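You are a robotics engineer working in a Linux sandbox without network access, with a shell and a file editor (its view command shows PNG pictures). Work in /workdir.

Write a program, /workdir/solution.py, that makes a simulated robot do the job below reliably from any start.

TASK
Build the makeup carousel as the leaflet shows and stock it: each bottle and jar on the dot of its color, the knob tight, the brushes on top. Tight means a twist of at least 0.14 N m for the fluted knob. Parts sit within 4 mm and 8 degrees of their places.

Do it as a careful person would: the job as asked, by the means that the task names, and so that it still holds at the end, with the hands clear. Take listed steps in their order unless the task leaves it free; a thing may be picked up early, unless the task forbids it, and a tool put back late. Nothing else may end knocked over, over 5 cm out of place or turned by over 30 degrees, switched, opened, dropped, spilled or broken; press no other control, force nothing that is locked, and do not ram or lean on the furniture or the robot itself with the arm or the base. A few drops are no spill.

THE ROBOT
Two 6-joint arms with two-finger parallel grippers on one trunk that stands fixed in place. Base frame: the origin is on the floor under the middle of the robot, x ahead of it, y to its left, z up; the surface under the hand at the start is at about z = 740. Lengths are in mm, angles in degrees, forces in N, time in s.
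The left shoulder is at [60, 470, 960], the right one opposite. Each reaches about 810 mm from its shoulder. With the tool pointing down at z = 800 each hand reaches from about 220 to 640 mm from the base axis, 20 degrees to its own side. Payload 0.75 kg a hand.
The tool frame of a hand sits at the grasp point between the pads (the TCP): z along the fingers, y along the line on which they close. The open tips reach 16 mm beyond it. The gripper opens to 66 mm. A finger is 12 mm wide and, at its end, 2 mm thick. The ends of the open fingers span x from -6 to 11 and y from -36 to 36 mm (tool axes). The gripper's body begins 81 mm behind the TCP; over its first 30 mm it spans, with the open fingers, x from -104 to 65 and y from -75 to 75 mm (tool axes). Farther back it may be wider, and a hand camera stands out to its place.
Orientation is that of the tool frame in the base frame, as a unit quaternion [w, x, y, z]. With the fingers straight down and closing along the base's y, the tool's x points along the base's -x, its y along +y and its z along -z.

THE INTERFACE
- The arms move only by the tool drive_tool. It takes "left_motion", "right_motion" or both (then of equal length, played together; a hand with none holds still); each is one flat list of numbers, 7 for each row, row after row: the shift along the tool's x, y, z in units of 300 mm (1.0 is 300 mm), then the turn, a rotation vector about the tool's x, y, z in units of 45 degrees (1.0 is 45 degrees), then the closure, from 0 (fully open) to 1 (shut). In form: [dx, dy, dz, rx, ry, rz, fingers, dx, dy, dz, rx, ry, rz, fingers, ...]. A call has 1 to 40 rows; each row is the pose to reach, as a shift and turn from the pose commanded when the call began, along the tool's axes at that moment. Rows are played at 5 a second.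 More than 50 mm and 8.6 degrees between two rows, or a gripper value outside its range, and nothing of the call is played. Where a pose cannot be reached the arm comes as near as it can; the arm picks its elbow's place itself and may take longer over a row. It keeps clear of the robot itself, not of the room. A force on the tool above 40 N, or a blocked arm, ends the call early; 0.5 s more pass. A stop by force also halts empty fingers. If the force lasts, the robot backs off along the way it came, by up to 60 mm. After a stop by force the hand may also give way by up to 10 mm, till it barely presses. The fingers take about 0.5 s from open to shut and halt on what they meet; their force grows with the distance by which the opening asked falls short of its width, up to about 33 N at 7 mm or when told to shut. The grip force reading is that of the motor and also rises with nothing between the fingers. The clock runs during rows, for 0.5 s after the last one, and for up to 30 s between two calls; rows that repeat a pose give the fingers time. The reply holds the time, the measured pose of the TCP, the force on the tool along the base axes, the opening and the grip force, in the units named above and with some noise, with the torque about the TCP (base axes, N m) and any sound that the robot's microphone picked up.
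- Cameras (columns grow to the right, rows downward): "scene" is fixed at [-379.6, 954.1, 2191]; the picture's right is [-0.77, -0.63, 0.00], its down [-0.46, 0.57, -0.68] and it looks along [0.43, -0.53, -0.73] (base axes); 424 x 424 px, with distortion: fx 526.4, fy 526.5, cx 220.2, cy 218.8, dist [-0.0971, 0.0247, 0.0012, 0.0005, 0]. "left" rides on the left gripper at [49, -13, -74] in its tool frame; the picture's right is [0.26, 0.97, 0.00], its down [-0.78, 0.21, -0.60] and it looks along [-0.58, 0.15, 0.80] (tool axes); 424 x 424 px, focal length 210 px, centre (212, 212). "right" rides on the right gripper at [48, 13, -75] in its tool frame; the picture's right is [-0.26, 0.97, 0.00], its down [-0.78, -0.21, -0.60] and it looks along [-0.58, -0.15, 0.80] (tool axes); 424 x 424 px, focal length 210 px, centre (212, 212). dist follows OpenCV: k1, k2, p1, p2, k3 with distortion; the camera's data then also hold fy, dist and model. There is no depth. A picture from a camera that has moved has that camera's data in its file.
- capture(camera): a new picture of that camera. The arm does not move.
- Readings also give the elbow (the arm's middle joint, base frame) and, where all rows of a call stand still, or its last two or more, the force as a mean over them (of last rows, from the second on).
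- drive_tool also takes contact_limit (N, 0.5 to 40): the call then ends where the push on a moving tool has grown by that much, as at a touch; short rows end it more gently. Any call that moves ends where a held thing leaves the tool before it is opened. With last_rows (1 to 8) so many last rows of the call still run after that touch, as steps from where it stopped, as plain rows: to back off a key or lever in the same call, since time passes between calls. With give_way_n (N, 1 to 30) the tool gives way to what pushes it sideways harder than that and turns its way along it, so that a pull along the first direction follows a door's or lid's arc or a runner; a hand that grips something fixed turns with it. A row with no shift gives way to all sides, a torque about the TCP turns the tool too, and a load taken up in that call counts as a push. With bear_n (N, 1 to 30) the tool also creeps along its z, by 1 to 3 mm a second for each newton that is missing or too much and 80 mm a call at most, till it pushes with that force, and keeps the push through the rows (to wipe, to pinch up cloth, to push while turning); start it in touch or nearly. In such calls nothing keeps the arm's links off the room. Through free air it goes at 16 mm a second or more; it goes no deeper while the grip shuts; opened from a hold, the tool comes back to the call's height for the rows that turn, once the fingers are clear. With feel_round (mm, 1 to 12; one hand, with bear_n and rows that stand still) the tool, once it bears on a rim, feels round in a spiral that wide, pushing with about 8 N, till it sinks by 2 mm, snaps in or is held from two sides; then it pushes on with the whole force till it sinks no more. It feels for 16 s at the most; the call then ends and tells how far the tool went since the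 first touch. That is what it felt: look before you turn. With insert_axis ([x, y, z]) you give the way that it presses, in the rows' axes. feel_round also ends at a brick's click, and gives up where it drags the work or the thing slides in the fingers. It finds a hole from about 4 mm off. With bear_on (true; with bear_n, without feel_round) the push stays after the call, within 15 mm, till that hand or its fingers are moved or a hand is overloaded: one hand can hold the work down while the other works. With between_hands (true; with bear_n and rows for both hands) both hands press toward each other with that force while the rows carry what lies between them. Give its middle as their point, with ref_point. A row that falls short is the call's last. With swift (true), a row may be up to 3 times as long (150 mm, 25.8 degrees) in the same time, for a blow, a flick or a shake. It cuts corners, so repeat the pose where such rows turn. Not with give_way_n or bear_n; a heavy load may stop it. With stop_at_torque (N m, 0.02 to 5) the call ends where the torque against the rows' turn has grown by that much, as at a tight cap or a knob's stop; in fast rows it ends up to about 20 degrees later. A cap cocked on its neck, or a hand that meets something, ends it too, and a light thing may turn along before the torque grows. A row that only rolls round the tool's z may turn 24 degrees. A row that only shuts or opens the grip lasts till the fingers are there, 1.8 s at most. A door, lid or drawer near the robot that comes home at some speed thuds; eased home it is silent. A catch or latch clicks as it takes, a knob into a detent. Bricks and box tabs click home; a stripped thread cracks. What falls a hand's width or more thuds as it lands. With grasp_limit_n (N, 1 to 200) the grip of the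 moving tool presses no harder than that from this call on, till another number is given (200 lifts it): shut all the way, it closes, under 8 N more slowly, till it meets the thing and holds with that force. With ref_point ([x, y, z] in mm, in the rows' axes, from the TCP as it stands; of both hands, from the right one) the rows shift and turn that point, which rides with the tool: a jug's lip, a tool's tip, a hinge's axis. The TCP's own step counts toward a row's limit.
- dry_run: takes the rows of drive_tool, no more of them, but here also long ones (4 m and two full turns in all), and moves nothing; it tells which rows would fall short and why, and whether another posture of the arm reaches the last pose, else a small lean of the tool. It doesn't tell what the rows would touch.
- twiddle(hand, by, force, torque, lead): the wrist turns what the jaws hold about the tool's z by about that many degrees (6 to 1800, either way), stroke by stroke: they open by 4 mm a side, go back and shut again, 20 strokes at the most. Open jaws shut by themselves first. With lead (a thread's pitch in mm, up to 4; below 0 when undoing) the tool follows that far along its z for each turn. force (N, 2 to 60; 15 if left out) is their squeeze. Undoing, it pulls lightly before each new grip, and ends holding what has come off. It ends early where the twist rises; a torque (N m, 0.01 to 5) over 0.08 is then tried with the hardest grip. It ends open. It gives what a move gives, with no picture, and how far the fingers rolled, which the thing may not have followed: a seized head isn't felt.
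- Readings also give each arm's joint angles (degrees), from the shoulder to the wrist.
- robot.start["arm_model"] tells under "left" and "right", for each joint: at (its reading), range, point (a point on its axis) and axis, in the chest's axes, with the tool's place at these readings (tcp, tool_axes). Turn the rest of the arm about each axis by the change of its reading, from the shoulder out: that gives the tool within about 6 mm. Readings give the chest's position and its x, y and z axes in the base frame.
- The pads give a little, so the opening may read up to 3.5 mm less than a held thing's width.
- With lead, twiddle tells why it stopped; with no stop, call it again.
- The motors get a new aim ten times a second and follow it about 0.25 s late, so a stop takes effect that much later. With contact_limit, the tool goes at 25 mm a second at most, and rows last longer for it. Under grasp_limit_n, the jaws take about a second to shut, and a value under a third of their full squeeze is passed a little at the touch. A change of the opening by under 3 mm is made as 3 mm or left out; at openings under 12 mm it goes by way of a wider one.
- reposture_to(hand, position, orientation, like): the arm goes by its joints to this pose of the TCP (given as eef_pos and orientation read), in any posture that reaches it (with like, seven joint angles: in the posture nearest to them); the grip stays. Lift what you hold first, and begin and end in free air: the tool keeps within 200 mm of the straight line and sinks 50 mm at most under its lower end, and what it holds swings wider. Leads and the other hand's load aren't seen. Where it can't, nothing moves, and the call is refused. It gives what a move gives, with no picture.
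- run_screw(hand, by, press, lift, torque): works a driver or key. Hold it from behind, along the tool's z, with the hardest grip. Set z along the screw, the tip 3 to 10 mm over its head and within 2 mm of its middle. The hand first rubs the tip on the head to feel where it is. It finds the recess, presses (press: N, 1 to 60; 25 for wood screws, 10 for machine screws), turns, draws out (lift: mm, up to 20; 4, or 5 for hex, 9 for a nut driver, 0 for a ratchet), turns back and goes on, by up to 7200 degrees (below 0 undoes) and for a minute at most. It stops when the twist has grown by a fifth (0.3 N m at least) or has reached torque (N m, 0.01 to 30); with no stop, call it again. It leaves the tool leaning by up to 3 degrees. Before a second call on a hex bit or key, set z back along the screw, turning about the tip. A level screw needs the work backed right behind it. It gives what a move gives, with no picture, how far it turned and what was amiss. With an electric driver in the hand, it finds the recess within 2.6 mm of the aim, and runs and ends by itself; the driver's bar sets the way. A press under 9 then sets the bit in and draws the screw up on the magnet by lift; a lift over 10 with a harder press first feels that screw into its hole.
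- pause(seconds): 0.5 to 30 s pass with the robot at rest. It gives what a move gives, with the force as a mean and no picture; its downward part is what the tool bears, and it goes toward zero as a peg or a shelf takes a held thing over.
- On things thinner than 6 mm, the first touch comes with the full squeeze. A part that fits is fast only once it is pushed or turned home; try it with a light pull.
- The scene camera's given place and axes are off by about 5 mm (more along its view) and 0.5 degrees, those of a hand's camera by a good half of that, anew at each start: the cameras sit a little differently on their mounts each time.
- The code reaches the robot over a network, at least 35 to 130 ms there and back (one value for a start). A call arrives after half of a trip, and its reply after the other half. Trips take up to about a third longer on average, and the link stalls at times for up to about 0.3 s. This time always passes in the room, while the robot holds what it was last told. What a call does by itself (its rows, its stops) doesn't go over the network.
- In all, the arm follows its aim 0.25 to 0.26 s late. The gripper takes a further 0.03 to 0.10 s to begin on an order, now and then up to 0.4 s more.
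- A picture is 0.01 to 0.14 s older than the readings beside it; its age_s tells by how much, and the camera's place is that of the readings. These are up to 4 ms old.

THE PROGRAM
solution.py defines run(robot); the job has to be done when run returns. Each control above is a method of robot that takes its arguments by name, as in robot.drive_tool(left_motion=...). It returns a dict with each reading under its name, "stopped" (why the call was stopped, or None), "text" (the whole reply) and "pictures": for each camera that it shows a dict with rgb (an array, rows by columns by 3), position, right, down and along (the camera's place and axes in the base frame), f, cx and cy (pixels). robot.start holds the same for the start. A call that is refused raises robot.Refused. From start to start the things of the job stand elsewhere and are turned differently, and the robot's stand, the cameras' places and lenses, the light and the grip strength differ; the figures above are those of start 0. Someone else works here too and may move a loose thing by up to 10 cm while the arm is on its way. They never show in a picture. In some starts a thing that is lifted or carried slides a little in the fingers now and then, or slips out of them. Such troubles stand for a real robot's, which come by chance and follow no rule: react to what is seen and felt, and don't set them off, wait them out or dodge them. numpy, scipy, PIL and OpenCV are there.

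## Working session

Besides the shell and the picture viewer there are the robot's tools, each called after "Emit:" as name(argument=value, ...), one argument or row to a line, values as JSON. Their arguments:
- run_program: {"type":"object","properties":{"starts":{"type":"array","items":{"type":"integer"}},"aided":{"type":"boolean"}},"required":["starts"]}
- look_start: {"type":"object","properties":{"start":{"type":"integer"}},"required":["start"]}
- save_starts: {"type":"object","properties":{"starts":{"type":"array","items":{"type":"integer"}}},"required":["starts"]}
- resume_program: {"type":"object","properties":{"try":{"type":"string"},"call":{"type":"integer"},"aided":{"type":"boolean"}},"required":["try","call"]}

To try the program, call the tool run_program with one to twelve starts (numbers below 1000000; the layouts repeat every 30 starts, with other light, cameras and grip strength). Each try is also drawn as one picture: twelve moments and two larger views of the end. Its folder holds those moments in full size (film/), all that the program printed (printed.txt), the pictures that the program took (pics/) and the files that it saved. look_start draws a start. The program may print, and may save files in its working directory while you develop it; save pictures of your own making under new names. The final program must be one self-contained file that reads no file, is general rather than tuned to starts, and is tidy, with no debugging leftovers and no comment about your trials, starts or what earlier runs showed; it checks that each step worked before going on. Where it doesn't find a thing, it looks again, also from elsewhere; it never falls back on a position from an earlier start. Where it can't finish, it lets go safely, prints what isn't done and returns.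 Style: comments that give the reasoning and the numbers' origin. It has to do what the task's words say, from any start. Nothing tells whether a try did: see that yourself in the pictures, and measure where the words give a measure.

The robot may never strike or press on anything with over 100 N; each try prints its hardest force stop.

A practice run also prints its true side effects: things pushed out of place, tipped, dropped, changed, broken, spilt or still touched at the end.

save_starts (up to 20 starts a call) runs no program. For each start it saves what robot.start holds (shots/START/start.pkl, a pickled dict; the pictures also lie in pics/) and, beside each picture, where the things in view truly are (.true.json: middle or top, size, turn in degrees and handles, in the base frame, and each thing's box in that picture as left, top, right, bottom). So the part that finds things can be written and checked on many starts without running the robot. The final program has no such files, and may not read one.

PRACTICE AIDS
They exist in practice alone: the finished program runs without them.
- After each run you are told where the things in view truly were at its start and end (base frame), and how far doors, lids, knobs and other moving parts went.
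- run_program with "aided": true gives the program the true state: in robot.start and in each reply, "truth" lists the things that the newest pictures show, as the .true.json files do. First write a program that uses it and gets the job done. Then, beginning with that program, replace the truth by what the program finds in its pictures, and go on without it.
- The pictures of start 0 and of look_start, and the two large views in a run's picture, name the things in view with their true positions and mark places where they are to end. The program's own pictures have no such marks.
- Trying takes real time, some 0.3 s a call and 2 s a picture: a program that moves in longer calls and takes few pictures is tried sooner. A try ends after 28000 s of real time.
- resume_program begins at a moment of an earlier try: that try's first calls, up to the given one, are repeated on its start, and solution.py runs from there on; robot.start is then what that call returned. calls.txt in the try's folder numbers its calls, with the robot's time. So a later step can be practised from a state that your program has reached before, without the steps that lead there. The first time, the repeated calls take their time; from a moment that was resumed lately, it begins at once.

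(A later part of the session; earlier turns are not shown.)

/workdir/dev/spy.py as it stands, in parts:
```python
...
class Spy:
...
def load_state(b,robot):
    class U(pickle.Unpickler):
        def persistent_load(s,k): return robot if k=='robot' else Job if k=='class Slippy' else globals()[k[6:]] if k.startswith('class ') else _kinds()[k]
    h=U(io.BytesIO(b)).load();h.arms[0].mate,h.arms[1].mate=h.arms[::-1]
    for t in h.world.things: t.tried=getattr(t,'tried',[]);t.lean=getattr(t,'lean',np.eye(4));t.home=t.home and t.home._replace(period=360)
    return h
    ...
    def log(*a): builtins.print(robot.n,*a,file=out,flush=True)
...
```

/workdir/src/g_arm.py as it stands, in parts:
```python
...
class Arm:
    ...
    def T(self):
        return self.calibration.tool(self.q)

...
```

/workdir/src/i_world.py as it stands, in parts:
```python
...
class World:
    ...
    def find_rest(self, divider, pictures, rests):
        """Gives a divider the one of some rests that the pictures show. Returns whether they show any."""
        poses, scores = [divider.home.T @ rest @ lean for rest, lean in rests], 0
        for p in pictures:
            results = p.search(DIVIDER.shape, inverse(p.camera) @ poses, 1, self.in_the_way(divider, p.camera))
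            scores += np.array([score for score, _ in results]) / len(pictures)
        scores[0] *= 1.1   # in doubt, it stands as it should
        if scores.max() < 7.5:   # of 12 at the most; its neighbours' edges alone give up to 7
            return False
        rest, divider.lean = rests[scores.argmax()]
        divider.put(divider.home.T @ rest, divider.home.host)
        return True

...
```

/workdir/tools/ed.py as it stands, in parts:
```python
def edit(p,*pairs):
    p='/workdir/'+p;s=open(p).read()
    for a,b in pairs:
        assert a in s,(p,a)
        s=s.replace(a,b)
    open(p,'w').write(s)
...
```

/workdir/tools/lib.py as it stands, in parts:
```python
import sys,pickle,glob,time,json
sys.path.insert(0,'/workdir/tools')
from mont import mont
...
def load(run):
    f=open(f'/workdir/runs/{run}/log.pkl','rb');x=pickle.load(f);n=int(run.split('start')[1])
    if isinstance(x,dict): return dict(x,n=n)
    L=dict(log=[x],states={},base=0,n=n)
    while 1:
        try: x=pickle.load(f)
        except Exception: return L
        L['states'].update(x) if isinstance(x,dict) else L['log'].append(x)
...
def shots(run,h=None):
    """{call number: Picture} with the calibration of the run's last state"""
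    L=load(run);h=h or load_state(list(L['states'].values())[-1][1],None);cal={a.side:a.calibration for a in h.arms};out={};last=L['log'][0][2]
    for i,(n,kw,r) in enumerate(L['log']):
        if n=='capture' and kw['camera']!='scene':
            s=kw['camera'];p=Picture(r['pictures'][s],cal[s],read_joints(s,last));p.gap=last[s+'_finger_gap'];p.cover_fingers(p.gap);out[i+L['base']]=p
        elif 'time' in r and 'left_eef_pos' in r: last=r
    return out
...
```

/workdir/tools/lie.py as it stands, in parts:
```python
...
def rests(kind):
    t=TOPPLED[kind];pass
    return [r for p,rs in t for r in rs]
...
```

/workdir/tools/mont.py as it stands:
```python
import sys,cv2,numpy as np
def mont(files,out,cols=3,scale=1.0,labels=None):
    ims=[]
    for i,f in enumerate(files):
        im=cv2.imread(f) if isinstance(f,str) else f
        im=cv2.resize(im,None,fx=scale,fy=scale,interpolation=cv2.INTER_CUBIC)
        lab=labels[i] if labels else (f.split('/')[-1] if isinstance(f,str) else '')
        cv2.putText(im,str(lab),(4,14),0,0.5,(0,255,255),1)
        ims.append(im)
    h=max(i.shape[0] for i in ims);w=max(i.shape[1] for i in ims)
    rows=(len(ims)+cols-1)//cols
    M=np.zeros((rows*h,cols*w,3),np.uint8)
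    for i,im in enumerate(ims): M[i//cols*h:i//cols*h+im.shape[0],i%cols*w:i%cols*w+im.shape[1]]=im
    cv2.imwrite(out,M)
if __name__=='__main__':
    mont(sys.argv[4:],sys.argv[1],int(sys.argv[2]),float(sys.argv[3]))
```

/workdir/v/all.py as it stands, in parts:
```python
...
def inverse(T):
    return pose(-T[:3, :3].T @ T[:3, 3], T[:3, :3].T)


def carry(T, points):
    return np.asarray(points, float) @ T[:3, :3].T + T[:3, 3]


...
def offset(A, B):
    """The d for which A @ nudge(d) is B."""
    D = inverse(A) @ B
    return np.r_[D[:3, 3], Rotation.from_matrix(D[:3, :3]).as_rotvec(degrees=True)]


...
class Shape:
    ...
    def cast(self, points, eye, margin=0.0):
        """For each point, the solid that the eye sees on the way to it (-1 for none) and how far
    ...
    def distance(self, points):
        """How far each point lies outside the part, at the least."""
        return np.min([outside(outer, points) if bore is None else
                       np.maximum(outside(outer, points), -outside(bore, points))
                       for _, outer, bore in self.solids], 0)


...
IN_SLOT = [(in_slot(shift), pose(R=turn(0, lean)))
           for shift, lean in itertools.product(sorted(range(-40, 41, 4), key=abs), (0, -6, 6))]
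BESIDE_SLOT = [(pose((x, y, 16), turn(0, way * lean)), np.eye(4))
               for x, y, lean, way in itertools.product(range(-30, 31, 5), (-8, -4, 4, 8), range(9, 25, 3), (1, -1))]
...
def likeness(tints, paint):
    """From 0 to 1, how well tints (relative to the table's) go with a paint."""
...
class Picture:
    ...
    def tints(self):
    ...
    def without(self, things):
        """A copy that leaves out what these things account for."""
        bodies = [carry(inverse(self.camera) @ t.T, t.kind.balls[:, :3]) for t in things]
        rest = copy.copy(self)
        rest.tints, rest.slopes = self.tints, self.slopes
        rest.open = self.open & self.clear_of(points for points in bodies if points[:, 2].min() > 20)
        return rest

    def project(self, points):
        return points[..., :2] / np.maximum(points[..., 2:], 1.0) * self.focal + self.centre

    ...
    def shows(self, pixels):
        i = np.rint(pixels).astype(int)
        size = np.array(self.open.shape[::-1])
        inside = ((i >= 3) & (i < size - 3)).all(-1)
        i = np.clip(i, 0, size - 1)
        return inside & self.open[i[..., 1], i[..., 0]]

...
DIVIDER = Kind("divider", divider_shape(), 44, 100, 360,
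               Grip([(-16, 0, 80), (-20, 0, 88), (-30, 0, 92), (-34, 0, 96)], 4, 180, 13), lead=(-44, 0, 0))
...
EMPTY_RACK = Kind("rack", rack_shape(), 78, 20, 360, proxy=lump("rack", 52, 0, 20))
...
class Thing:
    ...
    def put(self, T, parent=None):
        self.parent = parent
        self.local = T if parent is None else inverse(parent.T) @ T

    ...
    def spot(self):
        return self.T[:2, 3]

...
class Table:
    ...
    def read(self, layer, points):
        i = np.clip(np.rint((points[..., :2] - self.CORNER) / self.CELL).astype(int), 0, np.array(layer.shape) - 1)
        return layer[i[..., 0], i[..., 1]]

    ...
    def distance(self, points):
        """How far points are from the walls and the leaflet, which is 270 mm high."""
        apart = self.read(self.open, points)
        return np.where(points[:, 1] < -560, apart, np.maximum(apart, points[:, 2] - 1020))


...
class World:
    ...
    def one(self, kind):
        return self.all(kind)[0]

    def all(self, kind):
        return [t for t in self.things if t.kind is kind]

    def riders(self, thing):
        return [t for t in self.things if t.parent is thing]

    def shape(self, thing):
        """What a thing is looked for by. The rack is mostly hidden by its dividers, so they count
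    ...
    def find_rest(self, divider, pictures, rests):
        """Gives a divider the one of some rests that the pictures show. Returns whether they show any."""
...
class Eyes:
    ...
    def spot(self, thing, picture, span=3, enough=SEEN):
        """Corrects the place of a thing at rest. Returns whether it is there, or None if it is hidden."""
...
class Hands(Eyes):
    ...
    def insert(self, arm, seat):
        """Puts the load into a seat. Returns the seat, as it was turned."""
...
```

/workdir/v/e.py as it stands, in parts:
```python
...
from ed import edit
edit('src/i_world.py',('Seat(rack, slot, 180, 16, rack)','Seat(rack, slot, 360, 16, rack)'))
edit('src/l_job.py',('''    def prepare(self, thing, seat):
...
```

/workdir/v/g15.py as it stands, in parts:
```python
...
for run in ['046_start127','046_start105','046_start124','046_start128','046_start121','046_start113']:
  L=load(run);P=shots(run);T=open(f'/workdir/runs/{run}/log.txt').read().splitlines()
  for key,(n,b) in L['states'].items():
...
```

```bash
cd /workdir; grep -n SAY runs/059_start3/log.txt | head -3; grep -l "find_rest" v/*.py tools/*.py; grep -l " lean " runs/*/log.txt | tr '\n' ' '; cat > v/rest3.py <<'E'
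import sys;sys.path.insert(0,'/workdir/tools')
from lib import *
def own_pink(W,divider,T,pictures):
    grid=np.mgrid[-40:41:5,0:1,4:97:5].reshape(3,-1).T*1.;grid=grid[DIVIDER.shape.distance(grid+0)<0];alike=[]
    for p in pictures:
        pts=carry(inverse(p.camera)@T,grid);px=p.project(pts);ok=p.shows(px)
        for t in W.riders(divider.home.host):
            if t is not divider:
                back=inverse(inverse(p.camera)@t.T@t.lean);ok&=DIVIDER.shape.cast(carry(back,2*pts),back[:3,3],-1.5)[0]<0
        u,v=np.rint(px[ok]).astype(int).T;alike+=list(likeness(p.tints[v,u],'pink'))
    return len(alike),round(float(np.mean(alike or [0])),2)
for run in sys.argv[1:]:
    L=load(run);txt=open(f'runs/{run}/log.txt').read().split('\n');ks=[int(l.split()[0]) for l in txt if ' lean ' in l]
    for k in ks:
        st=max((s for s in L['states'].values() if s[0]<=k),key=lambda s:s[0])
        try: h=load_state(st[1],None)
        except Exception as e: print(run,k,'no state');continue
        S=shots(run,h);ps=[S[i] for i in sorted(S) if i<=k][-2:];W=h.world;rack=W.one(EMPTY_RACK)
        d=next((a.held for a in h.arms if a.held),None) or next((t for t in W.all(DIVIDER) if t.tried),None)
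        if d is None: continue
        for a in h.arms: a.held=None
        d.put(d.home.T,rack);h.log=lambda *a:None;h.spot(rack,ps[0],6,.45)
        f=W.find_rest(d,ps,IN_SLOT+BESIDE_SLOT)
        print(run,k,f,offset(d.home.T,d.T@d.lean).round(),own_pink(W,d,d.T@d.lean,ps),flush=True)
E
timeout 500 python3 v/rest3.py 059_start3 057_start4 057_start8 $(grep -l " lean " runs/*/log.txt | grep -v "05[79]_" | tail -7 | cut -d/ -f2)
```

```text
79:229 SAY Try 1 with the yellow jar: the yellow jar is not where it was.
232:480 SAY Try 1 with the divider: the divider slipped out of the fingers.
252:510 SAY Try 2 with the divider: the divider does not lie in the fingers as it should.
v/all.py
v/final_051.py
v/final_052.py
v/final_056.py
v/g16.py
runs/041_start69/log.txt runs/041_start72/log.txt runs/041_start89/log.txt runs/041_start98/log.txt runs/042_start36/log.txt runs/042_start38/log.txt runs/042_start49/log.txt runs/042_start50/log.txt runs/046_start105/log.txt runs/046_start113/log.txt runs/046_start121/log.txt runs/046_start124/log.txt runs/046_start127/log.txt runs/046_start128/log.txt runs/048_start127/log.txt runs/049_start127/log.txt runs/050_start127/log.txt runs/057_start4/log.txt runs/057_start8/log.txt runs/059_start3/log.txt 059_start3 490 True [ 10.   8.  16. -15.  -0.   0.] (192, 0.19)
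057_start4 73 False [0. 0. 0. 0. 0. 0.] (456, 0.09)
057_start4 130 False [-0.  0.  0.  0.  0. -0.] (486, 0.08)
057_start8 75 False [ 0. -0.  0.  0.  0. -0.] (423, 0.2)
057_start8 184 False [0. 0. 0. 0. 0. 0.] (540, 0.1)
046_start121 526 True [ 0.  0.  0.  6.  0. -0.] (569, 0.84)
046_start121 526 True [ 0.  0.  0.  6.  0. -0.] (569, 0.84)
046_start121 526 True [ 0.  0.  0.  6.  0. -0.] (569, 0.84)
046_start121 526 True [ 0.  0.  0.  6.  0. -0.] (569, 0.84)
046_start121 600 True [-15.   0.   9.   6.  12.  -1.] (333, 0.79)
046_start121 600 True [-15.   0.   9.   6.  12.  -1.] (333, 0.79)
046_start121 600 True [-15.   0.   9.   6.  12.  -1.] (333, 0.79)
046_start121 668 True [ 19.   0.  10.   6. -13.   1.] (590, 0.89)
046_start121 668 True [ 19.   0.  10.   6. -13.   1.] (590, 0.89)
046_start121 737 True [ 23.  -0.  11.   0. -14.  -0.] (590, 0.91)
046_start124 427 False [ 0.  0.  0.  0.  0. -0.] (486, 0.17)
046_start124 427 False [ 0.  0.  0.  0.  0. -0.] (486, 0.17)
046_start124 427 False [ 0.  0.  0.  0.  0. -0.] (486, 0.17)
046_start124 427 False [ 0.  0.  0.  0.  0. -0.] (486, 0.17)
046_start124 444 False [0. 0. 0. 0. 0. 0.] (486, 0.18)
046_start124 444 False [0. 0. 0. 0. 0. 0.] (486, 0.18)
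046_start124 444 False [0. 0. 0. 0. 0. 0.] (486, 0.18)
046_start124 444 False [0. 0. 0. 0. 0. 0.] (486, 0.18)
046_start124 463 False [ 0. -0.  0. -6. -0.  0.] (517, 0.2)
046_start124 463 False [ 0. -0.  0. -6. -0.  0.] (517, 0.2)
046_start124 463 False [ 0. -0.  0. -6. -0.  0.] (517, 0.2)
046_start124 463 False [ 0. -0.  0. -6. -0.  0.] (517, 0.2)
046_start124 483 False [-0.  0.  0.  6.  0.  0.] (414, 0.14)
046_start124 483 False [-0.  0.  0.  6.  0.  0.] (414, 0.14)
046_start124 483 False [-0.  0.  0.  6.  0.  0.] (414, 0.14)
046_start124 483 False [-0.  0.  0.  6.  0.  0.] (414, 0.14)
046_start124 503 False [ 0.  0.  0. -6. -0.  0.] (519, 0.07)
046_start124 503 False [ 0.  0.  0. -6. -0.  0.] (519, 0.07)
046_start124 503 False [ 0.  0.  0. -6. -0.  0.] (519, 0.07)
046_start124 503 False [ 0.  0.  0. -6. -0.  0.] (519, 0.07)
046_start124 519 False [0. 0. 0. 6. 0. 0.] (401, 0.1)
046_start124 519 False [0. 0. 0. 6. 0. 0.] (401, 0.1)
046_start124 519 False [0. 0. 0. 6. 0. 0.] (401, 0.1)
046_start124 519 False [0. 0. 0. 6. 0. 0.] (401, 0.1)
046_start127 454 True [-23.   0.  11.   6.  14.  -1.] (394, 0.76)
046_start127 454 True [-23.   0.  11.   6.  14.  -1.] (394, 0.76)
046_start127 454 True [-23.   0.  11.   6.  14.  -1.] (394, 0.76)
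046_start127 454 True [-23.   0.  11.   6.  14.  -1.] (394, 0.76)
046_start127 521 True [10. -4. 16. 18.  0. -0.] (360, 0.98)
046_start127 521 True [10. -4. 16. 18.  0. -0.] (360, 0.98)
046_start127 521 True [10. -4. 16. 18.  0. -0.] (360, 0.98)
046_start127 532 True [10. -4. 16. 18.  0. -0.] (338, 0.98)
046_start127 532 True [10. -4. 16. 18.  0. -0.] (338, 0.98)
046_start127 532 True [10. -4. 16. 18.  0. -0.] (338, 0.98)
046_start127 550 True [10. -4. 16. 18.  0. -0.] (338, 0.98)
046_start127 550 True [10. -4. 16. 18.  0. -0.] (338, 0.98)
046_start127 550 True [10. -4. 16. 18.  0. -0.] (338, 0.98)
046_start127 568 True [10. -4. 16. 18.  0. -0.] (338, 0.98)
046_start127 568 True [10. -4. 16. 18.  0. -0.] (338, 0.98)
046_start127 568 True [10. -4. 16. 18.  0. -0.] (338, 0.98)
046_start127 579 True [10. -4. 16. 18.  0. -0.] (338, 0.98)
046_start127 579 True [10. -4. 16. 18.  0. -0.] (338, 0.98)
046_start127 579 True [10. -4. 16. 18.  0. -0.] (338, 0.98)
046_start127 597 True [10. -4. 16. 18.  0. -0.] (339, 0.98)
046_start127 597 True [10. -4. 16. 18.  0. -0.] (339, 0.98)
046_start127 597 True [10. -4. 16. 18.  0. -0.] (339, 0.98)
046_start128 503 True [ 15.   0.   9.   6. -12.   1.] (341, 0.9)
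046_start128 503 True [ 15.   0.   9.   6. -12.   1.] (341, 0.9)
046_start128 503 True [ 15.   0.   9.   6. -12.   1.] (341, 0.9)
046_start128 503 True [ 15.   0.   9.   6. -12.   1.] (341, 0.9)
046_start128 578 True [-11.   0.   9.   6.  12.  -1.] (487, 0.68)
046_start128 578 True [-11.   0.   9.   6.  12.  -1.] (487, 0.68)
046_start128 578 True [-11.   0.   9.   6.  12.  -1.] (487, 0.68)
046_start128 644 True [ 15.   0.   9.  -0. -12.  -0.] (548, 0.9)
046_start128 644 True [ 15.   0.   9.  -0. -12.  -0.] (548, 0.9)
046_start128 709 True [ 15.   0.   9.   6. -12.   1.] (590, 0.8)Traceback (most recent call last):
  File "/workdir/v/rest3.py", line 15, in <module>
    st=max((s for s in L['states'].values() if s[0]<=k),key=lambda s:s[0])
ValueError: max() iterable argument is empty
```

```bash
cd /workdir; cat > /tmp/e4.py <<'E'
import sys;sys.path.insert(0,'/workdir/tools')
from ed import *
edit('src/i_world.py',
('''        if scores.max() < 7.5:   # of 12 at the most; its neighbours' edges alone give up to 7
            return False
        rest, divider.lean = rests[scores.argmax()]
''','''        # The best score is 12. Its neighbours' edges alone give about 7, so its face has to show as well.
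        face, alike = carry(poses[scores.argmax()], np.mgrid[-40:41:5, 0:1, 20:51:3].reshape(3, -1).T), []
        for p in pictures:
            pixels = p.project(carry(inverse(p.camera), face))
            shown = p.without([t for t in self.riders(divider.home.host) if t is not divider]).shows(pixels)
            u, v = np.rint(pixels[shown]).astype(int).T
            alike += list(likeness(p.tints[v, u], "pink"))
        if scores.max() < 7.5 or np.mean(alike or [1]) < 0.45:
            return False
        rest, divider.lean = rests[scores.argmax()]
'''))
edit('src/i_world.py',('np.mgrid[-40:41:5, 0:1, 20:51:3]','np.mgrid[-40:21:4, 0:1, 20:81:4]'))
E
python3 /tmp/e4.py; sed -i 's/for k in ks:/for k in sorted(set(ks))[:4]:/' v/rest3.py; python3 - <<'E'
s=open('/workdir/v/rest3.py').read()
s=s.replace("f=W.find_rest(d,ps,IN_SLOT+BESIDE_SLOT)","mm=np.mean;got=[];np.mean=lambda a,*r,**k:(got.append((len(a),round(float(mm(a)),2))) if isinstance(a,list) else 0,mm(a,*r,**k))[1];f=W.find_rest(d,ps,IN_SLOT+BESIDE_SLOT);np.mean=mm;print(got[-1:],end=' ')")
open('/workdir/v/rest3.py','w').write(s)
E
timeout 500 python3 v/rest3.py 059_start3 046_start121 046_start127 046_start128 046_start105 046_start113
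```

```text
[(264, 0.35)] 059_start3 490 False [ 0.  0.  0.  0.  0. -0.] (473, 0.15)
[(506, 0.89)] 046_start121 526 True [ 0.  0.  0.  6.  0. -0.] (569, 0.84)
[(228, 0.83)] 046_start121 600 True [-15.   0.   9.   6.  12.  -1.] (333, 0.79)
[(512, 0.93)] 046_start121 668 True [ 19.   0.  10.   6. -13.   1.] (590, 0.89)
[(512, 0.95)] 046_start121 737 True [ 23.  -0.  11.   0. -14.  -0.] (590, 0.91)
[(318, 0.81)] 046_start127 454 True [-23.   0.  11.   6.  14.  -1.] (394, 0.76)
[(196, 0.97)] 046_start127 521 True [10. -4. 16. 18.  0. -0.] (360, 0.98)
[(196, 0.97)] 046_start127 532 True [10. -4. 16. 18.  0. -0.] (338, 0.98)
[(200, 0.98)] 046_start127 550 True [10. -4. 16. 18.  0. -0.] (338, 0.98)
[(274, 0.92)] 046_start128 503 True [ 15.   0.   9.   6. -12.   1.] (341, 0.9)
[(393, 0.63)] 046_start128 578 True [-11.   0.   9.   6.  12.  -1.] (487, 0.68)
[(512, 0.92)] 046_start128 644 True [ 15.   0.   9.  -0. -12.  -0.] (548, 0.9)
[(512, 0.81)] 046_start128 709 True [ 15.   0.   9.   6. -12.   1.] (590, 0.8)
[(214, 0.78)] 046_start105 541 True [ 19.   0.  10.   6. -13.   1.] (270, 0.78)
[(323, 0.74)] 046_start105 620 True [-19.   0.  10.   6.  13.  -1.] (419, 0.78)
[] 046_start105 691 False [ 0.  0.  0.  0.  0. -0.] (548, 0.12)
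[] 046_start105 709 False [ 0.  0.  0.  6. -0.  0.] (575, 0.12)
[(464, 0.77)] 046_start113 540 True [ 11.   0.   9.  -6. -12.  -1.] (458, 0.77)
[(512, 0.85)] 046_start113 614 True [-15.   0.   9.   0.  12.  -0.] (590, 0.83)
[(512, 0.91)] 046_start113 688 True [ 0.  0.  0.  6.  0. -0.] (590, 0.88)
[(512, 0.98)] 046_start113 759 True [ 0.  0.  0. -6. -0. -0.] (590, 0.96)
```

```bash
cd /workdir; ls; ls src dev tools v | head -120; wc -l src/*.py
```

```text
dev
pics
runs
shots
solution.py
src
start0
tools
v
dev:
body.py
crook.py
drop.py
e1.py
e2.py
e3.py
e4.py
e5.py
e6.py
e7.py
e8.py
flat.py
flat2.py
flat3.py
full.py
knob.py
r145.py
res_old.txt
slip.py
spy.py
survey.py
sv.py

src:
a_head.py
b_shape.py
c_parts.py
d_view.py
e_kin.py
f_cal.py
g_arm.py
h_find.py
i_world.py
j_plan.py
k_hands.py
l_job.py

tools:
ba.py
base0.py
bench.py
build.py
c1.py
c2.py
c3.py
c4.py
c5.py
c6.py
c7.py
c8.py
cal16left.pkl
cal_008_start16.pkl
cal_008_start18.pkl
cov.py
cut.py
dry.py
dv.py
ed.py
flat.py
jumps.py
lg.sh
lib.py
lie.py
lie1.py
lost.py
lost2.py
lost3.py
m_cal.py
m_cp.py
m_err.py
m_err2.py
m_parts.py
m_parts2.py
m_tt.py
maps.py
margins.py
mont.py
opt.py
p.py
rec.py
rp.py
rs.py
shapefit.py
stats.py
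t1.py
t10.py
t11.py
t12.py
t13.py
t14.py
t2.py
t3.py
t4.py
t5.py
t6.py
t7.py
t8.py
t9.py
tt.pkl

v:
a.png
all.py
b.png
brushes.pkl
c1.pkl
col.py
d0.txt
d1.py
d1.txt
d2.py
d3.py
d4.py
d5.py
d6.py
d7.py
d8.py
d87.py
deck.py
   117 src/a_head.py
   160 src/b_shape.py
   214 src/c_parts.py
   231 src/d_view.py
    87 src/e_kin.py
    87 src/f_cal.py
   193 src/g_arm.py
   235 src/h_find.py
   330 src/i_world.py
   366 src/j_plan.py
   461 src/k_hands.py
   403 src/l_job.py
  2884 total
```

```bash
cd /workdir; cat src/l_job.py
```

```text
# -------------------------------------------------------------------------------- the job

COMFORT = 4.0   # plans that cost more are at the edge of the reach: the thing is moved nearer first
THREAD = 6.9    # how far above the deck the knob rests on the stud before it is turned
STROKE = 150    # how far the wrist rolls each way to turn the knob
TIGHT = 0.2     # N m: the 0.14 that is asked for, and twice the error of the wrist's measure


class Job(Hands):
    """The steps of the leaflet."""

    def __init__(self, robot):
        super().__init__(robot)
        self.tight = False
        self.patience = 40   # troubles in all; steps lie within steps, and their tries would multiply

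    def persist(self, step, thing, *details):
        """Does a step; after a trouble, puts things in order, looks again and tries anew."""
        for attempt in range(9):
            try:
                if attempt:
                    self.recover(thing)
                return step(thing, *details)
            except Trouble as trouble:
                print("Try %d with the %s: %s." % (attempt + 1, thing.name, trouble))
                self.seen()
            self.patience -= 1
            if self.patience <= 0:
                break
        raise Trouble("the %s would not go into its place" % thing.name)

    def recover(self, thing):
        for arm in self.arms:
            if not (arm.grips and arm.held is thing and thing.home):   # a divider is hard to put back
                self.empty(arm)
        if thing.home and not thing.lies and thing.parent in (None, thing.home.host):
            self.find_in_rack(thing)
        if thing.parent is None and not self.find_again(thing):
            raise Trouble("the %s is not to be found" % thing.name)

    def empty(self, arm):
        """Frees a hand, whether it still has its load or has lost it."""
        thing = arm.held
        if thing and not arm.grips:
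            self.release(arm, upright(*thing.spot, TABLE_Z, yaw_of(thing.T)))
        elif thing:
            seats = [thing.home] if thing.home else self.planner.parking(thing, arm, arm)
            seat = next((seat for seat in seats if self.planner.best_turn(arm, seat)), thing.origin)
            if seat is None:
                raise Trouble("there is no place to put the " + thing.name)
            (self.insert if seat.host else self.set_down)(arm, seat)

    def stow(self, thing, seat=None, avoid=()):
        """Stands a thing elsewhere; with a seat, where an arm can take it on to that."""
        way = self.planner.stowage(thing, seat, avoid) or (thing.lies and self.planner.relaying(thing))
        if not way:
            self.make_room(thing)
            raise Trouble("there was no way to move the " + thing.name)
        plan, parking = way
        self.log("stow", thing.name, plan.arm.side, round(plan.cost, 1), parking.T[:2, 3], round(180 - lean_of(plan.grasp)))
        lay = thing.lies
        self.pick(thing, plan)
        self.set_down(plan.arm, parking)
        if lay:   # it may have fallen over again
            self.recover(thing)

    def make_room(self, thing):
        """Takes away the neighbour that hems a thing in the most: the nearer and taller, the more."""
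        middle, avoid = thing.disc[0], [(thing.disc[0], 85)]   # the hand is 160 mm wide
        others = [t for t in self.world.loose() if t is not thing and t.kind not in (FOOT, EMPTY_RACK)]
        for other in sorted(others, key=lambda t: norm(t.spot - middle) - t.kind.radius - t.kind.height / 2)[:3]:
            if self.planner.stowage(other, None, avoid):
                return self.persist(self.stow, other, None, avoid)

    def put_back(self, divider):
        """Stands a divider upright in its slot. For that, it may be held by the corner that is to meet the column."""
        plan = self.planner.plan(divider, divider.home)
        if plan:
            self.pick(divider, plan)
            self.insert(plan.arm, divider.home)
            self.recover(divider)

    def regrip(self, divider, seat):
        """Gets a divider that lies flat, or is held the wrong way, ready for its seat: by way of the
        rack if that is in reach, else by passing it from hand to hand."""
        if divider.lies and divider.parent is None:
            plan = self.planner.plan(divider, Seat(None, divider.T, 360))
            if plan is None:
                self.make_room(divider)
                raise Trouble("there was no way to take the divider")
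            self.pick(divider, plan)
        for _ in range(3):
            arm = divider.parent
            if arm not in self.arms or self.planner.best_turn(arm, seat):
                return
            if self.planner.best_turn(arm, divider.home):
                return self.empty(arm)
            self.hand_over(arm, seat)

    def prepare(self, thing, seat):
        """A plan that takes a thing to a seat, after standing it up or moving it nearer if need be."""
        for _ in range(3):
            if thing.lies:
                self.stow(thing, seat)
        plan = None if thing.lies else self.planner.plan(thing, seat)
        if thing.parent is None and (plan is None or plan.cost > COMFORT):
            self.stow(thing, seat)
            plan = self.planner.plan(thing, seat)
        elif thing.home and plan is None and norm(offset(thing.home.T, thing.T)) > 2:
            self.put_back(thing)
            plan = self.planner.plan(thing, seat)
        if plan is None:
            raise Trouble("neither arm can bring the %s to its place" % thing.name)
        self.log("plan", thing.name, plan.arm.side, round(plan.cost, 1), round(180 - lean_of(plan.grasp)))
        return plan

    def place_foot(self, foot):
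        """Clears a site that both arms reach well, and slides the foot there."""
        spot, blockers = self.planner.site()
        for thing in blockers:
            self.persist(self.stow, thing)
        if norm(spot - foot.spot) > 1:
            seat = Seat(None, upright(*spot, TABLE_Z))
            plan = self.planner.plan(foot, seat, lift=30)
            if plan is None:
                raise Trouble("neither arm can move the foot")
            arm = plan.arm
            self.pick(foot, plan)
            try:
                # An outstretched arm cannot lift it, but takes off some of its weight.
                seat = self.planner.best_turn(arm, seat, lift=30) or seat
                arm.line(raised(arm.T, 4), 4, free=False)
                arm.line(self.at(arm, seat, 4), 7, free=False)
                arm.line(self.at(arm, seat, 0), 4, free=False)
                self.log("slid", offset(seat.T, foot.T), arm.reply[arm.side + "_force"])
            finally:
                self.release(arm, upright(*foot.spot, TABLE_Z, yaw_of(foot.T)))
            if not self.spot(foot, arm.look(), 8) or norm(spot - foot.spot) > 15:
                raise Trouble("the foot has not come along")
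        self.planner.keep_clear = [(foot.spot, TURNTABLE.radius + 25)]

    def check_foot(self, arm, foot):
        """Looks at the foot with the arm whose load is going to hide it."""
        if not self.spot(foot, self.view(arm, foot.T[:3, 3], 260), 8):
            if not self.find_again(foot):
                raise Trouble("the foot is not to be found")
            self.persist(self.place_foot, foot)
            raise Trouble("the foot had been moved")

    def fit(self, thing, seat):
        """Takes a thing, from wherever it is, into its seat, and checks that it is there."""
        if thing.kind is DIVIDER and thing.seat is None:
            self.regrip(thing, seat)
        arm = thing.parent if thing.parent in self.arms else self.planner.nearer_arm(thing.spot)
        if thing.seat is None:
            if arm.held is None:
                plan = self.prepare(thing, seat)
                arm = plan.arm
                if seat.guide.kind is FOOT and thing.parent is None:
                    self.check_foot(arm, seat.guide)
                self.pick(thing, plan)
            thing.seat = self.insert(arm, seat)
        self.check_seated(arm, thing)

    def check_seated(self, arm, thing):
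        seat, amiss = thing.seat, []
        for turned in (None, 60, -60, 0):
            picture = arm.watcher.look() if turned is None else self.view(arm, thing.ball[0], 210, turned)
            verdict = self.see_seated(thing, picture)
            if verdict is True:
                return
            amiss += [] if verdict is None else [verdict]
        thing.seat = None
        if len(amiss) > 1:
            thing.put(amiss[-1], seat.host)
            raise Trouble("the %s does not sit right" % thing.name)
        thing.put(upright(*thing.spot, TABLE_Z))
        if self.find_again(thing):
            raise Trouble("the %s has fallen onto the table" % thing.name)
        thing.seat = seat
        thing.put(seat.T, seat.host)
        print("The %s was put in its place, but cannot be made out there." % thing.name)

    def fit_all(self, things, seats):
        """Fills seats with things that are all alike."""
        things, seats = list(things), list(seats)
        while things:
            plans = [[self.planner.plan(thing, seat) for seat in seats] for thing in things]
            costs = np.array([[plan.cost if plan else 100 for plan in row] for row in plans])
            # Of the best pairing, the hardest pair that has a plan goes first, while there is room.
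            i, j = max(zip(*linear_sum_assignment(costs)), key=lambda pair: costs[pair] % 100)
            thing = things.pop(i)
            self.persist(self.fit, thing, seats.pop(j))
            self.mark(thing.name)

    def pockets(self, turntable):
        """The pocket for each kind of bottle and jar, by the colour of its dot."""
        pictures, seats = [p for arm in self.arms for p in self.gauge(arm, turntable)], {}
        for kinds in (JARS, LACQUERS, [PERFUME], FOUNDATIONS):
            dots = [at for at, name in POCKETS if kinds[0].name.endswith(name)]
            if kinds in TWINS:
                dots = by_paint(kinds, dots, [self.world.dot_colour(at, pictures) for at in dots])
            for kind, at in zip(kinds, dots):
                seats[kind] = Seat(turntable, upright(*at, FLOOR), kind.period, POCKET_TOP - FLOOR, turntable)
        return seats

    @contextlib.contextmanager
    def braced(self, arm):
        """An arm pinches a divider meanwhile, so that the carousel cannot turn."""
        divider, grasp = self.planner.brace(arm)
        self.travel(arm, divider.T @ grasp @ pose((0, 0, -70)))
        arm.open_to(OPEN)
        self.spot(self.world.one(TURNTABLE), arm.look())
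        arm.open_to(BRACE_GAP)
        try:
            arm.line(divider.T @ grasp @ pose((0, 0, -25)), 10)
            arm.line(divider.T @ grasp, 6)
            arm.settle(divider.T @ grasp, PAD, (2, 2, 3, 3, 3, 3), 2)
            arm.shut()
            self.log("brace", arm.gap, 180 - lean_of(grasp))
            if not 1.2 < arm.gap < 6:
                raise Trouble("the fingers missed the divider")
            yield
        finally:
            arm.open_to(BRACE_GAP)
            arm.line(divider.T @ grasp @ pose((0, 0, -70)), 10)

    def see_deck(self, deck, picture):
        """The deck's pose, or None if it has jumped off its boss, as it can until the knob is down.
        The boss is 4 mm high, and a deck that rides on it leans by 4 to 6 degrees."""
        poses = [spun(deck.T, by) for by in (-4, 0, 4)]   # the brace turns the carousel a little
        fit = self.world.sight_among(deck, picture, poses, 4, firmness((5, 5, 3, 0.5, 0.5, 4)))
        if fit.match < 0.7:
            leans = itertools.product((-5, 0, 5), (-5, 0, 5), range(-44, 45, 4))
            poses = [raised(deck.T, 4) @ nudge((0, 0, 0, *lean)) for lean in leans]
            amiss = self.world.sight_among(deck, picture, poses, 8, firmness((3, 3, 3, 3, 3, 4)))
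            T = picture.camera @ amiss.T
            self.log("deck?", round(fit.match, 2), round(amiss.match, 2), offset(deck.T, T))
            if amiss.match > SEEN and evidence(amiss) > 1.2 * evidence(fit):
                if lean_of(T) > 3.3 or abs(offset(deck.T, T)[5]) > 10:
                    deck.seat = None
                    deck.put(T, deck.parent)
                    return None
                fit = amiss
        deck.slide(picture.camera @ fit.T)
        return picture.camera @ fit.T

    def reseat(self, deck, seat):
        """Turns the deck back onto its boss, under the knob, which may have caught its thread."""
        plan = self.prepare(deck, seat._replace(period=360))
        self.pick(deck, plan)
        try:
            self.enter(plan.arm, seat)
            self.lower(plan.arm, seat)
        finally:
            self.release(plan.arm, seat.T, seat.host)
        deck.seat = seat
        self.check_seated(plan.arm, deck)

    def knob_height(self, knob, picture):
        """Sees how far above the deck the knob is on its stud."""
        deck, fits = knob.parent, []
        # Screwing down in a hand that stays put, the knob may draw the column and the deck up.
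        seen = self.see_deck(deck, picture)
        if seen is None:
            raise Trouble("the deck has come off its boss")
        for height in (-1, 3, THREAD):
            knob.local = upright(0, 0, DECK_FLOOR + height)
            fits.append(self.world.sight(knob, picture, 1, (0.5, 0.5, 2, 0.5, 0.5, 5)))
        fit = max(fits, key=evidence)
        z = (picture.camera @ fit.T)[2, 3]
        knob.local = upright(0, 0, z - deck.T[2, 3])
        self.log("knob", round(z - seen[2, 3] - DECK_FLOOR, 1), round(fit.match, 2), round(seen[2, 3] - deck.T[2, 3], 1))
        if fit.match < 0.5:
            raise Trouble("the knob is not on its stud")
        return z - seen[2, 3] - DECK_FLOOR

    def stroke(self, arm, friction, step):
        """Turns the knob as far as the wrist goes. Returns whether it has become tight."""
        twists = [0]
        while arm.aim[5] < STROKE:
            # Once it bears on the deck, the twist grows by up to 0.025 N m a degree.
            angle = min(arm.aim[5] + (4 if twists[-1] > 0.07 else step), STROKE + 8)
            twists.append(arm.roll(angle) - friction)
            self.log("twist", round(arm.aim[5]), round(twists[-1], 2))
            # A weak grip may slip before it gets to TIGHT, and then keeps its twist a long way.
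            if min(twists[-2:]) > TIGHT or min(twists[-6:]) > TIGHT - 0.035:
                return True
        return False

    def tighten(self, knob):
        (helper, arm), deck = self.arms, knob.parent

        def on_knob(above):
            q = arm.reading_for(leaning(carry(knob.T, UP * (KNOB.grip.points[0][2] + PAD[2] + above)), 0, 0))
            return arm.calibration.tool(np.r_[q[:5], -STROKE])

        self.park(arm)
        with self.braced(helper):
            deck.put(deck.seat.T, deck.parent)   # it has to be square with the turntable, however it was last seen
            self.travel(arm, on_knob(45))
            arm.open_to(KNOB.grip.width + 18)
            try:
                friction = np.median([arm.roll(angle - STROKE) for angle in range(10, 80, 10)])
                self.log("friction", round(friction, 3))
                arm.roll(-STROKE)
                height = self.knob_height(knob, arm.look())
                arm.line(on_knob(0), 8)
                for _ in range(16):   # twice as many strokes as the thread is long
                    arm.settle(on_knob(0), PAD * (0, 0, 1), (1.7, 1.7, 3, 1.5, 1.5, 10), 3)
                    arm.shut()
                    tight = self.stroke(arm, friction, 43 if height > 2.5 else 12)
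                    arm.roll(arm.q[5])
                    if tight:   # this seats the column, in case it was drawn up
                        arm.line(raised(arm.T, -4), 4, free=False)
                        arm.relax()
                    arm.open_to(KNOB.grip.width + 14)
                    arm.roll(-STROKE)
                    height = self.knob_height(knob, arm.look())
                    if tight and height < 1.5:
                        knob.seat, self.tight = knob.seat._replace(local=knob.local), True
                        return
                raise Trouble("the knob does not get tight")
            finally:
                arm.open_to(KNOB.grip.width + 14)
                arm.line(raised(arm.T, 45), 12)
                self.park(arm)

    def fasten(self, knob, deck, deck_seat):
        """Sets the knob on its stud and turns it tight, on a deck that is seen to be on its boss."""
        deck.seat = deck_seat
        deck.put(deck_seat.T, deck.parent)
        picture = self.view(self.planner.nearer_arm(deck.spot), deck.T[:3, 3], 200)
        self.spot(deck_seat.guide, picture)
        if self.see_deck(deck, picture) is None:
            self.reseat(deck, deck_seat)
        self.fit(knob, Seat(deck, upright(0, 0, DECK_FLOOR + THREAD), 0, 7.2, deck))
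        self.mark("knob")
        self.tighten(knob)

    def find_kit(self):
        for aside in (0, 20, -20):
            try:
                return self.survey(aside)
            except Trouble as trouble:
                print("Looking over the table: %s." % trouble)
        raise Trouble("the kit is not all to be found")

    def build(self):
        self.find_kit()
        self.mark("survey")
        one, every = self.world.one, self.world.all
        foot, turntable, column, deck = one(FOOT), one(TURNTABLE), one(COLUMN), one(DECK)
        self.persist(self.place_foot, foot)
        self.mark("foot")
        self.fit_all(every(RING), [Seat(foot, upright(0, 0, 14), 0, 37, foot, 2.6)])
        # Turned so that the left hand can later hold a divider with an easy wrist.
        yaw = heading(SHOULDER["left"][:2] - foot.spot) - 52 - yaw_of(foot.T)
        self.fit_all([turntable], [Seat(foot, upright(0, 0, 26, yaw), 90, 25, foot, 2.6)])
        for kind, seat in self.persist(self.pockets, turntable).items():
            self.fit_all(every(kind), [seat])
        self.fit_all([column], [Seat(turntable, upright(0, 0, FLOOR), 90, 32, turntable)])
        grooves = [upright(0, 0, 0, yaw) @ upright(60.5, 0, FLOOR) for yaw in range(0, 360, 90)]
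        self.fit_all(every(DIVIDER), [Seat(turntable, T, 360, 100, turntable, chamfer=3.5) for T in grooves])
        self.fit_all([deck], [Seat(column, upright(0, 0, 102), 90, 5, turntable)])
        self.persist(self.fasten, one(KNOB), deck, deck.seat)
        self.mark("tight")
        self.fit_all(every(BRUSH), [Seat(deck, upright(*at, DECK_FLOOR), 0, 13, deck, chamfer=4.5) for at in CUPS])
        for brush in every(BRUSH):   # a hand may have brushed against one of the earlier ones
            self.persist(self.fit, brush, brush.seat)

    def leave(self):
        """Empties both hands and takes them clear."""
        for arm in self.arms:
            try:
                self.empty(arm)
            except Trouble:
                if arm.held:   # straight down, onto whatever is there
                    with contextlib.suppress(Trouble):
                        self.lower(arm, Seat(None, pose((*arm.held.spot, TABLE_Z), arm.held.T[:3, :3])))
                    self.release(arm, arm.held.T)
        for arm in self.arms:
            if self.world.table:
                self.park(arm)

    def undone(self):
        """What is not done yet."""
        if self.world.table is None:
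            return ["nothing is built"]
        parts = [t.name for t in self.world.things if t.seat is None and t.kind not in (FOOT, EMPTY_RACK)]
        return ["the %s is not in its place" % name for name in parts] + ["the knob is not tight"] * (not self.tight)


def run(robot):
    job = Job(robot)
    for phase in (job.build, job.leave):
        try:
            phase()
        except Exception as trouble:   # whatever it is, the hands still have to let go
            print("Giving up: %s." % trouble)
    print("Not done: " + "; ".join(job.undone()) + "." if job.undone() else "The carousel is built and stocked.")
```

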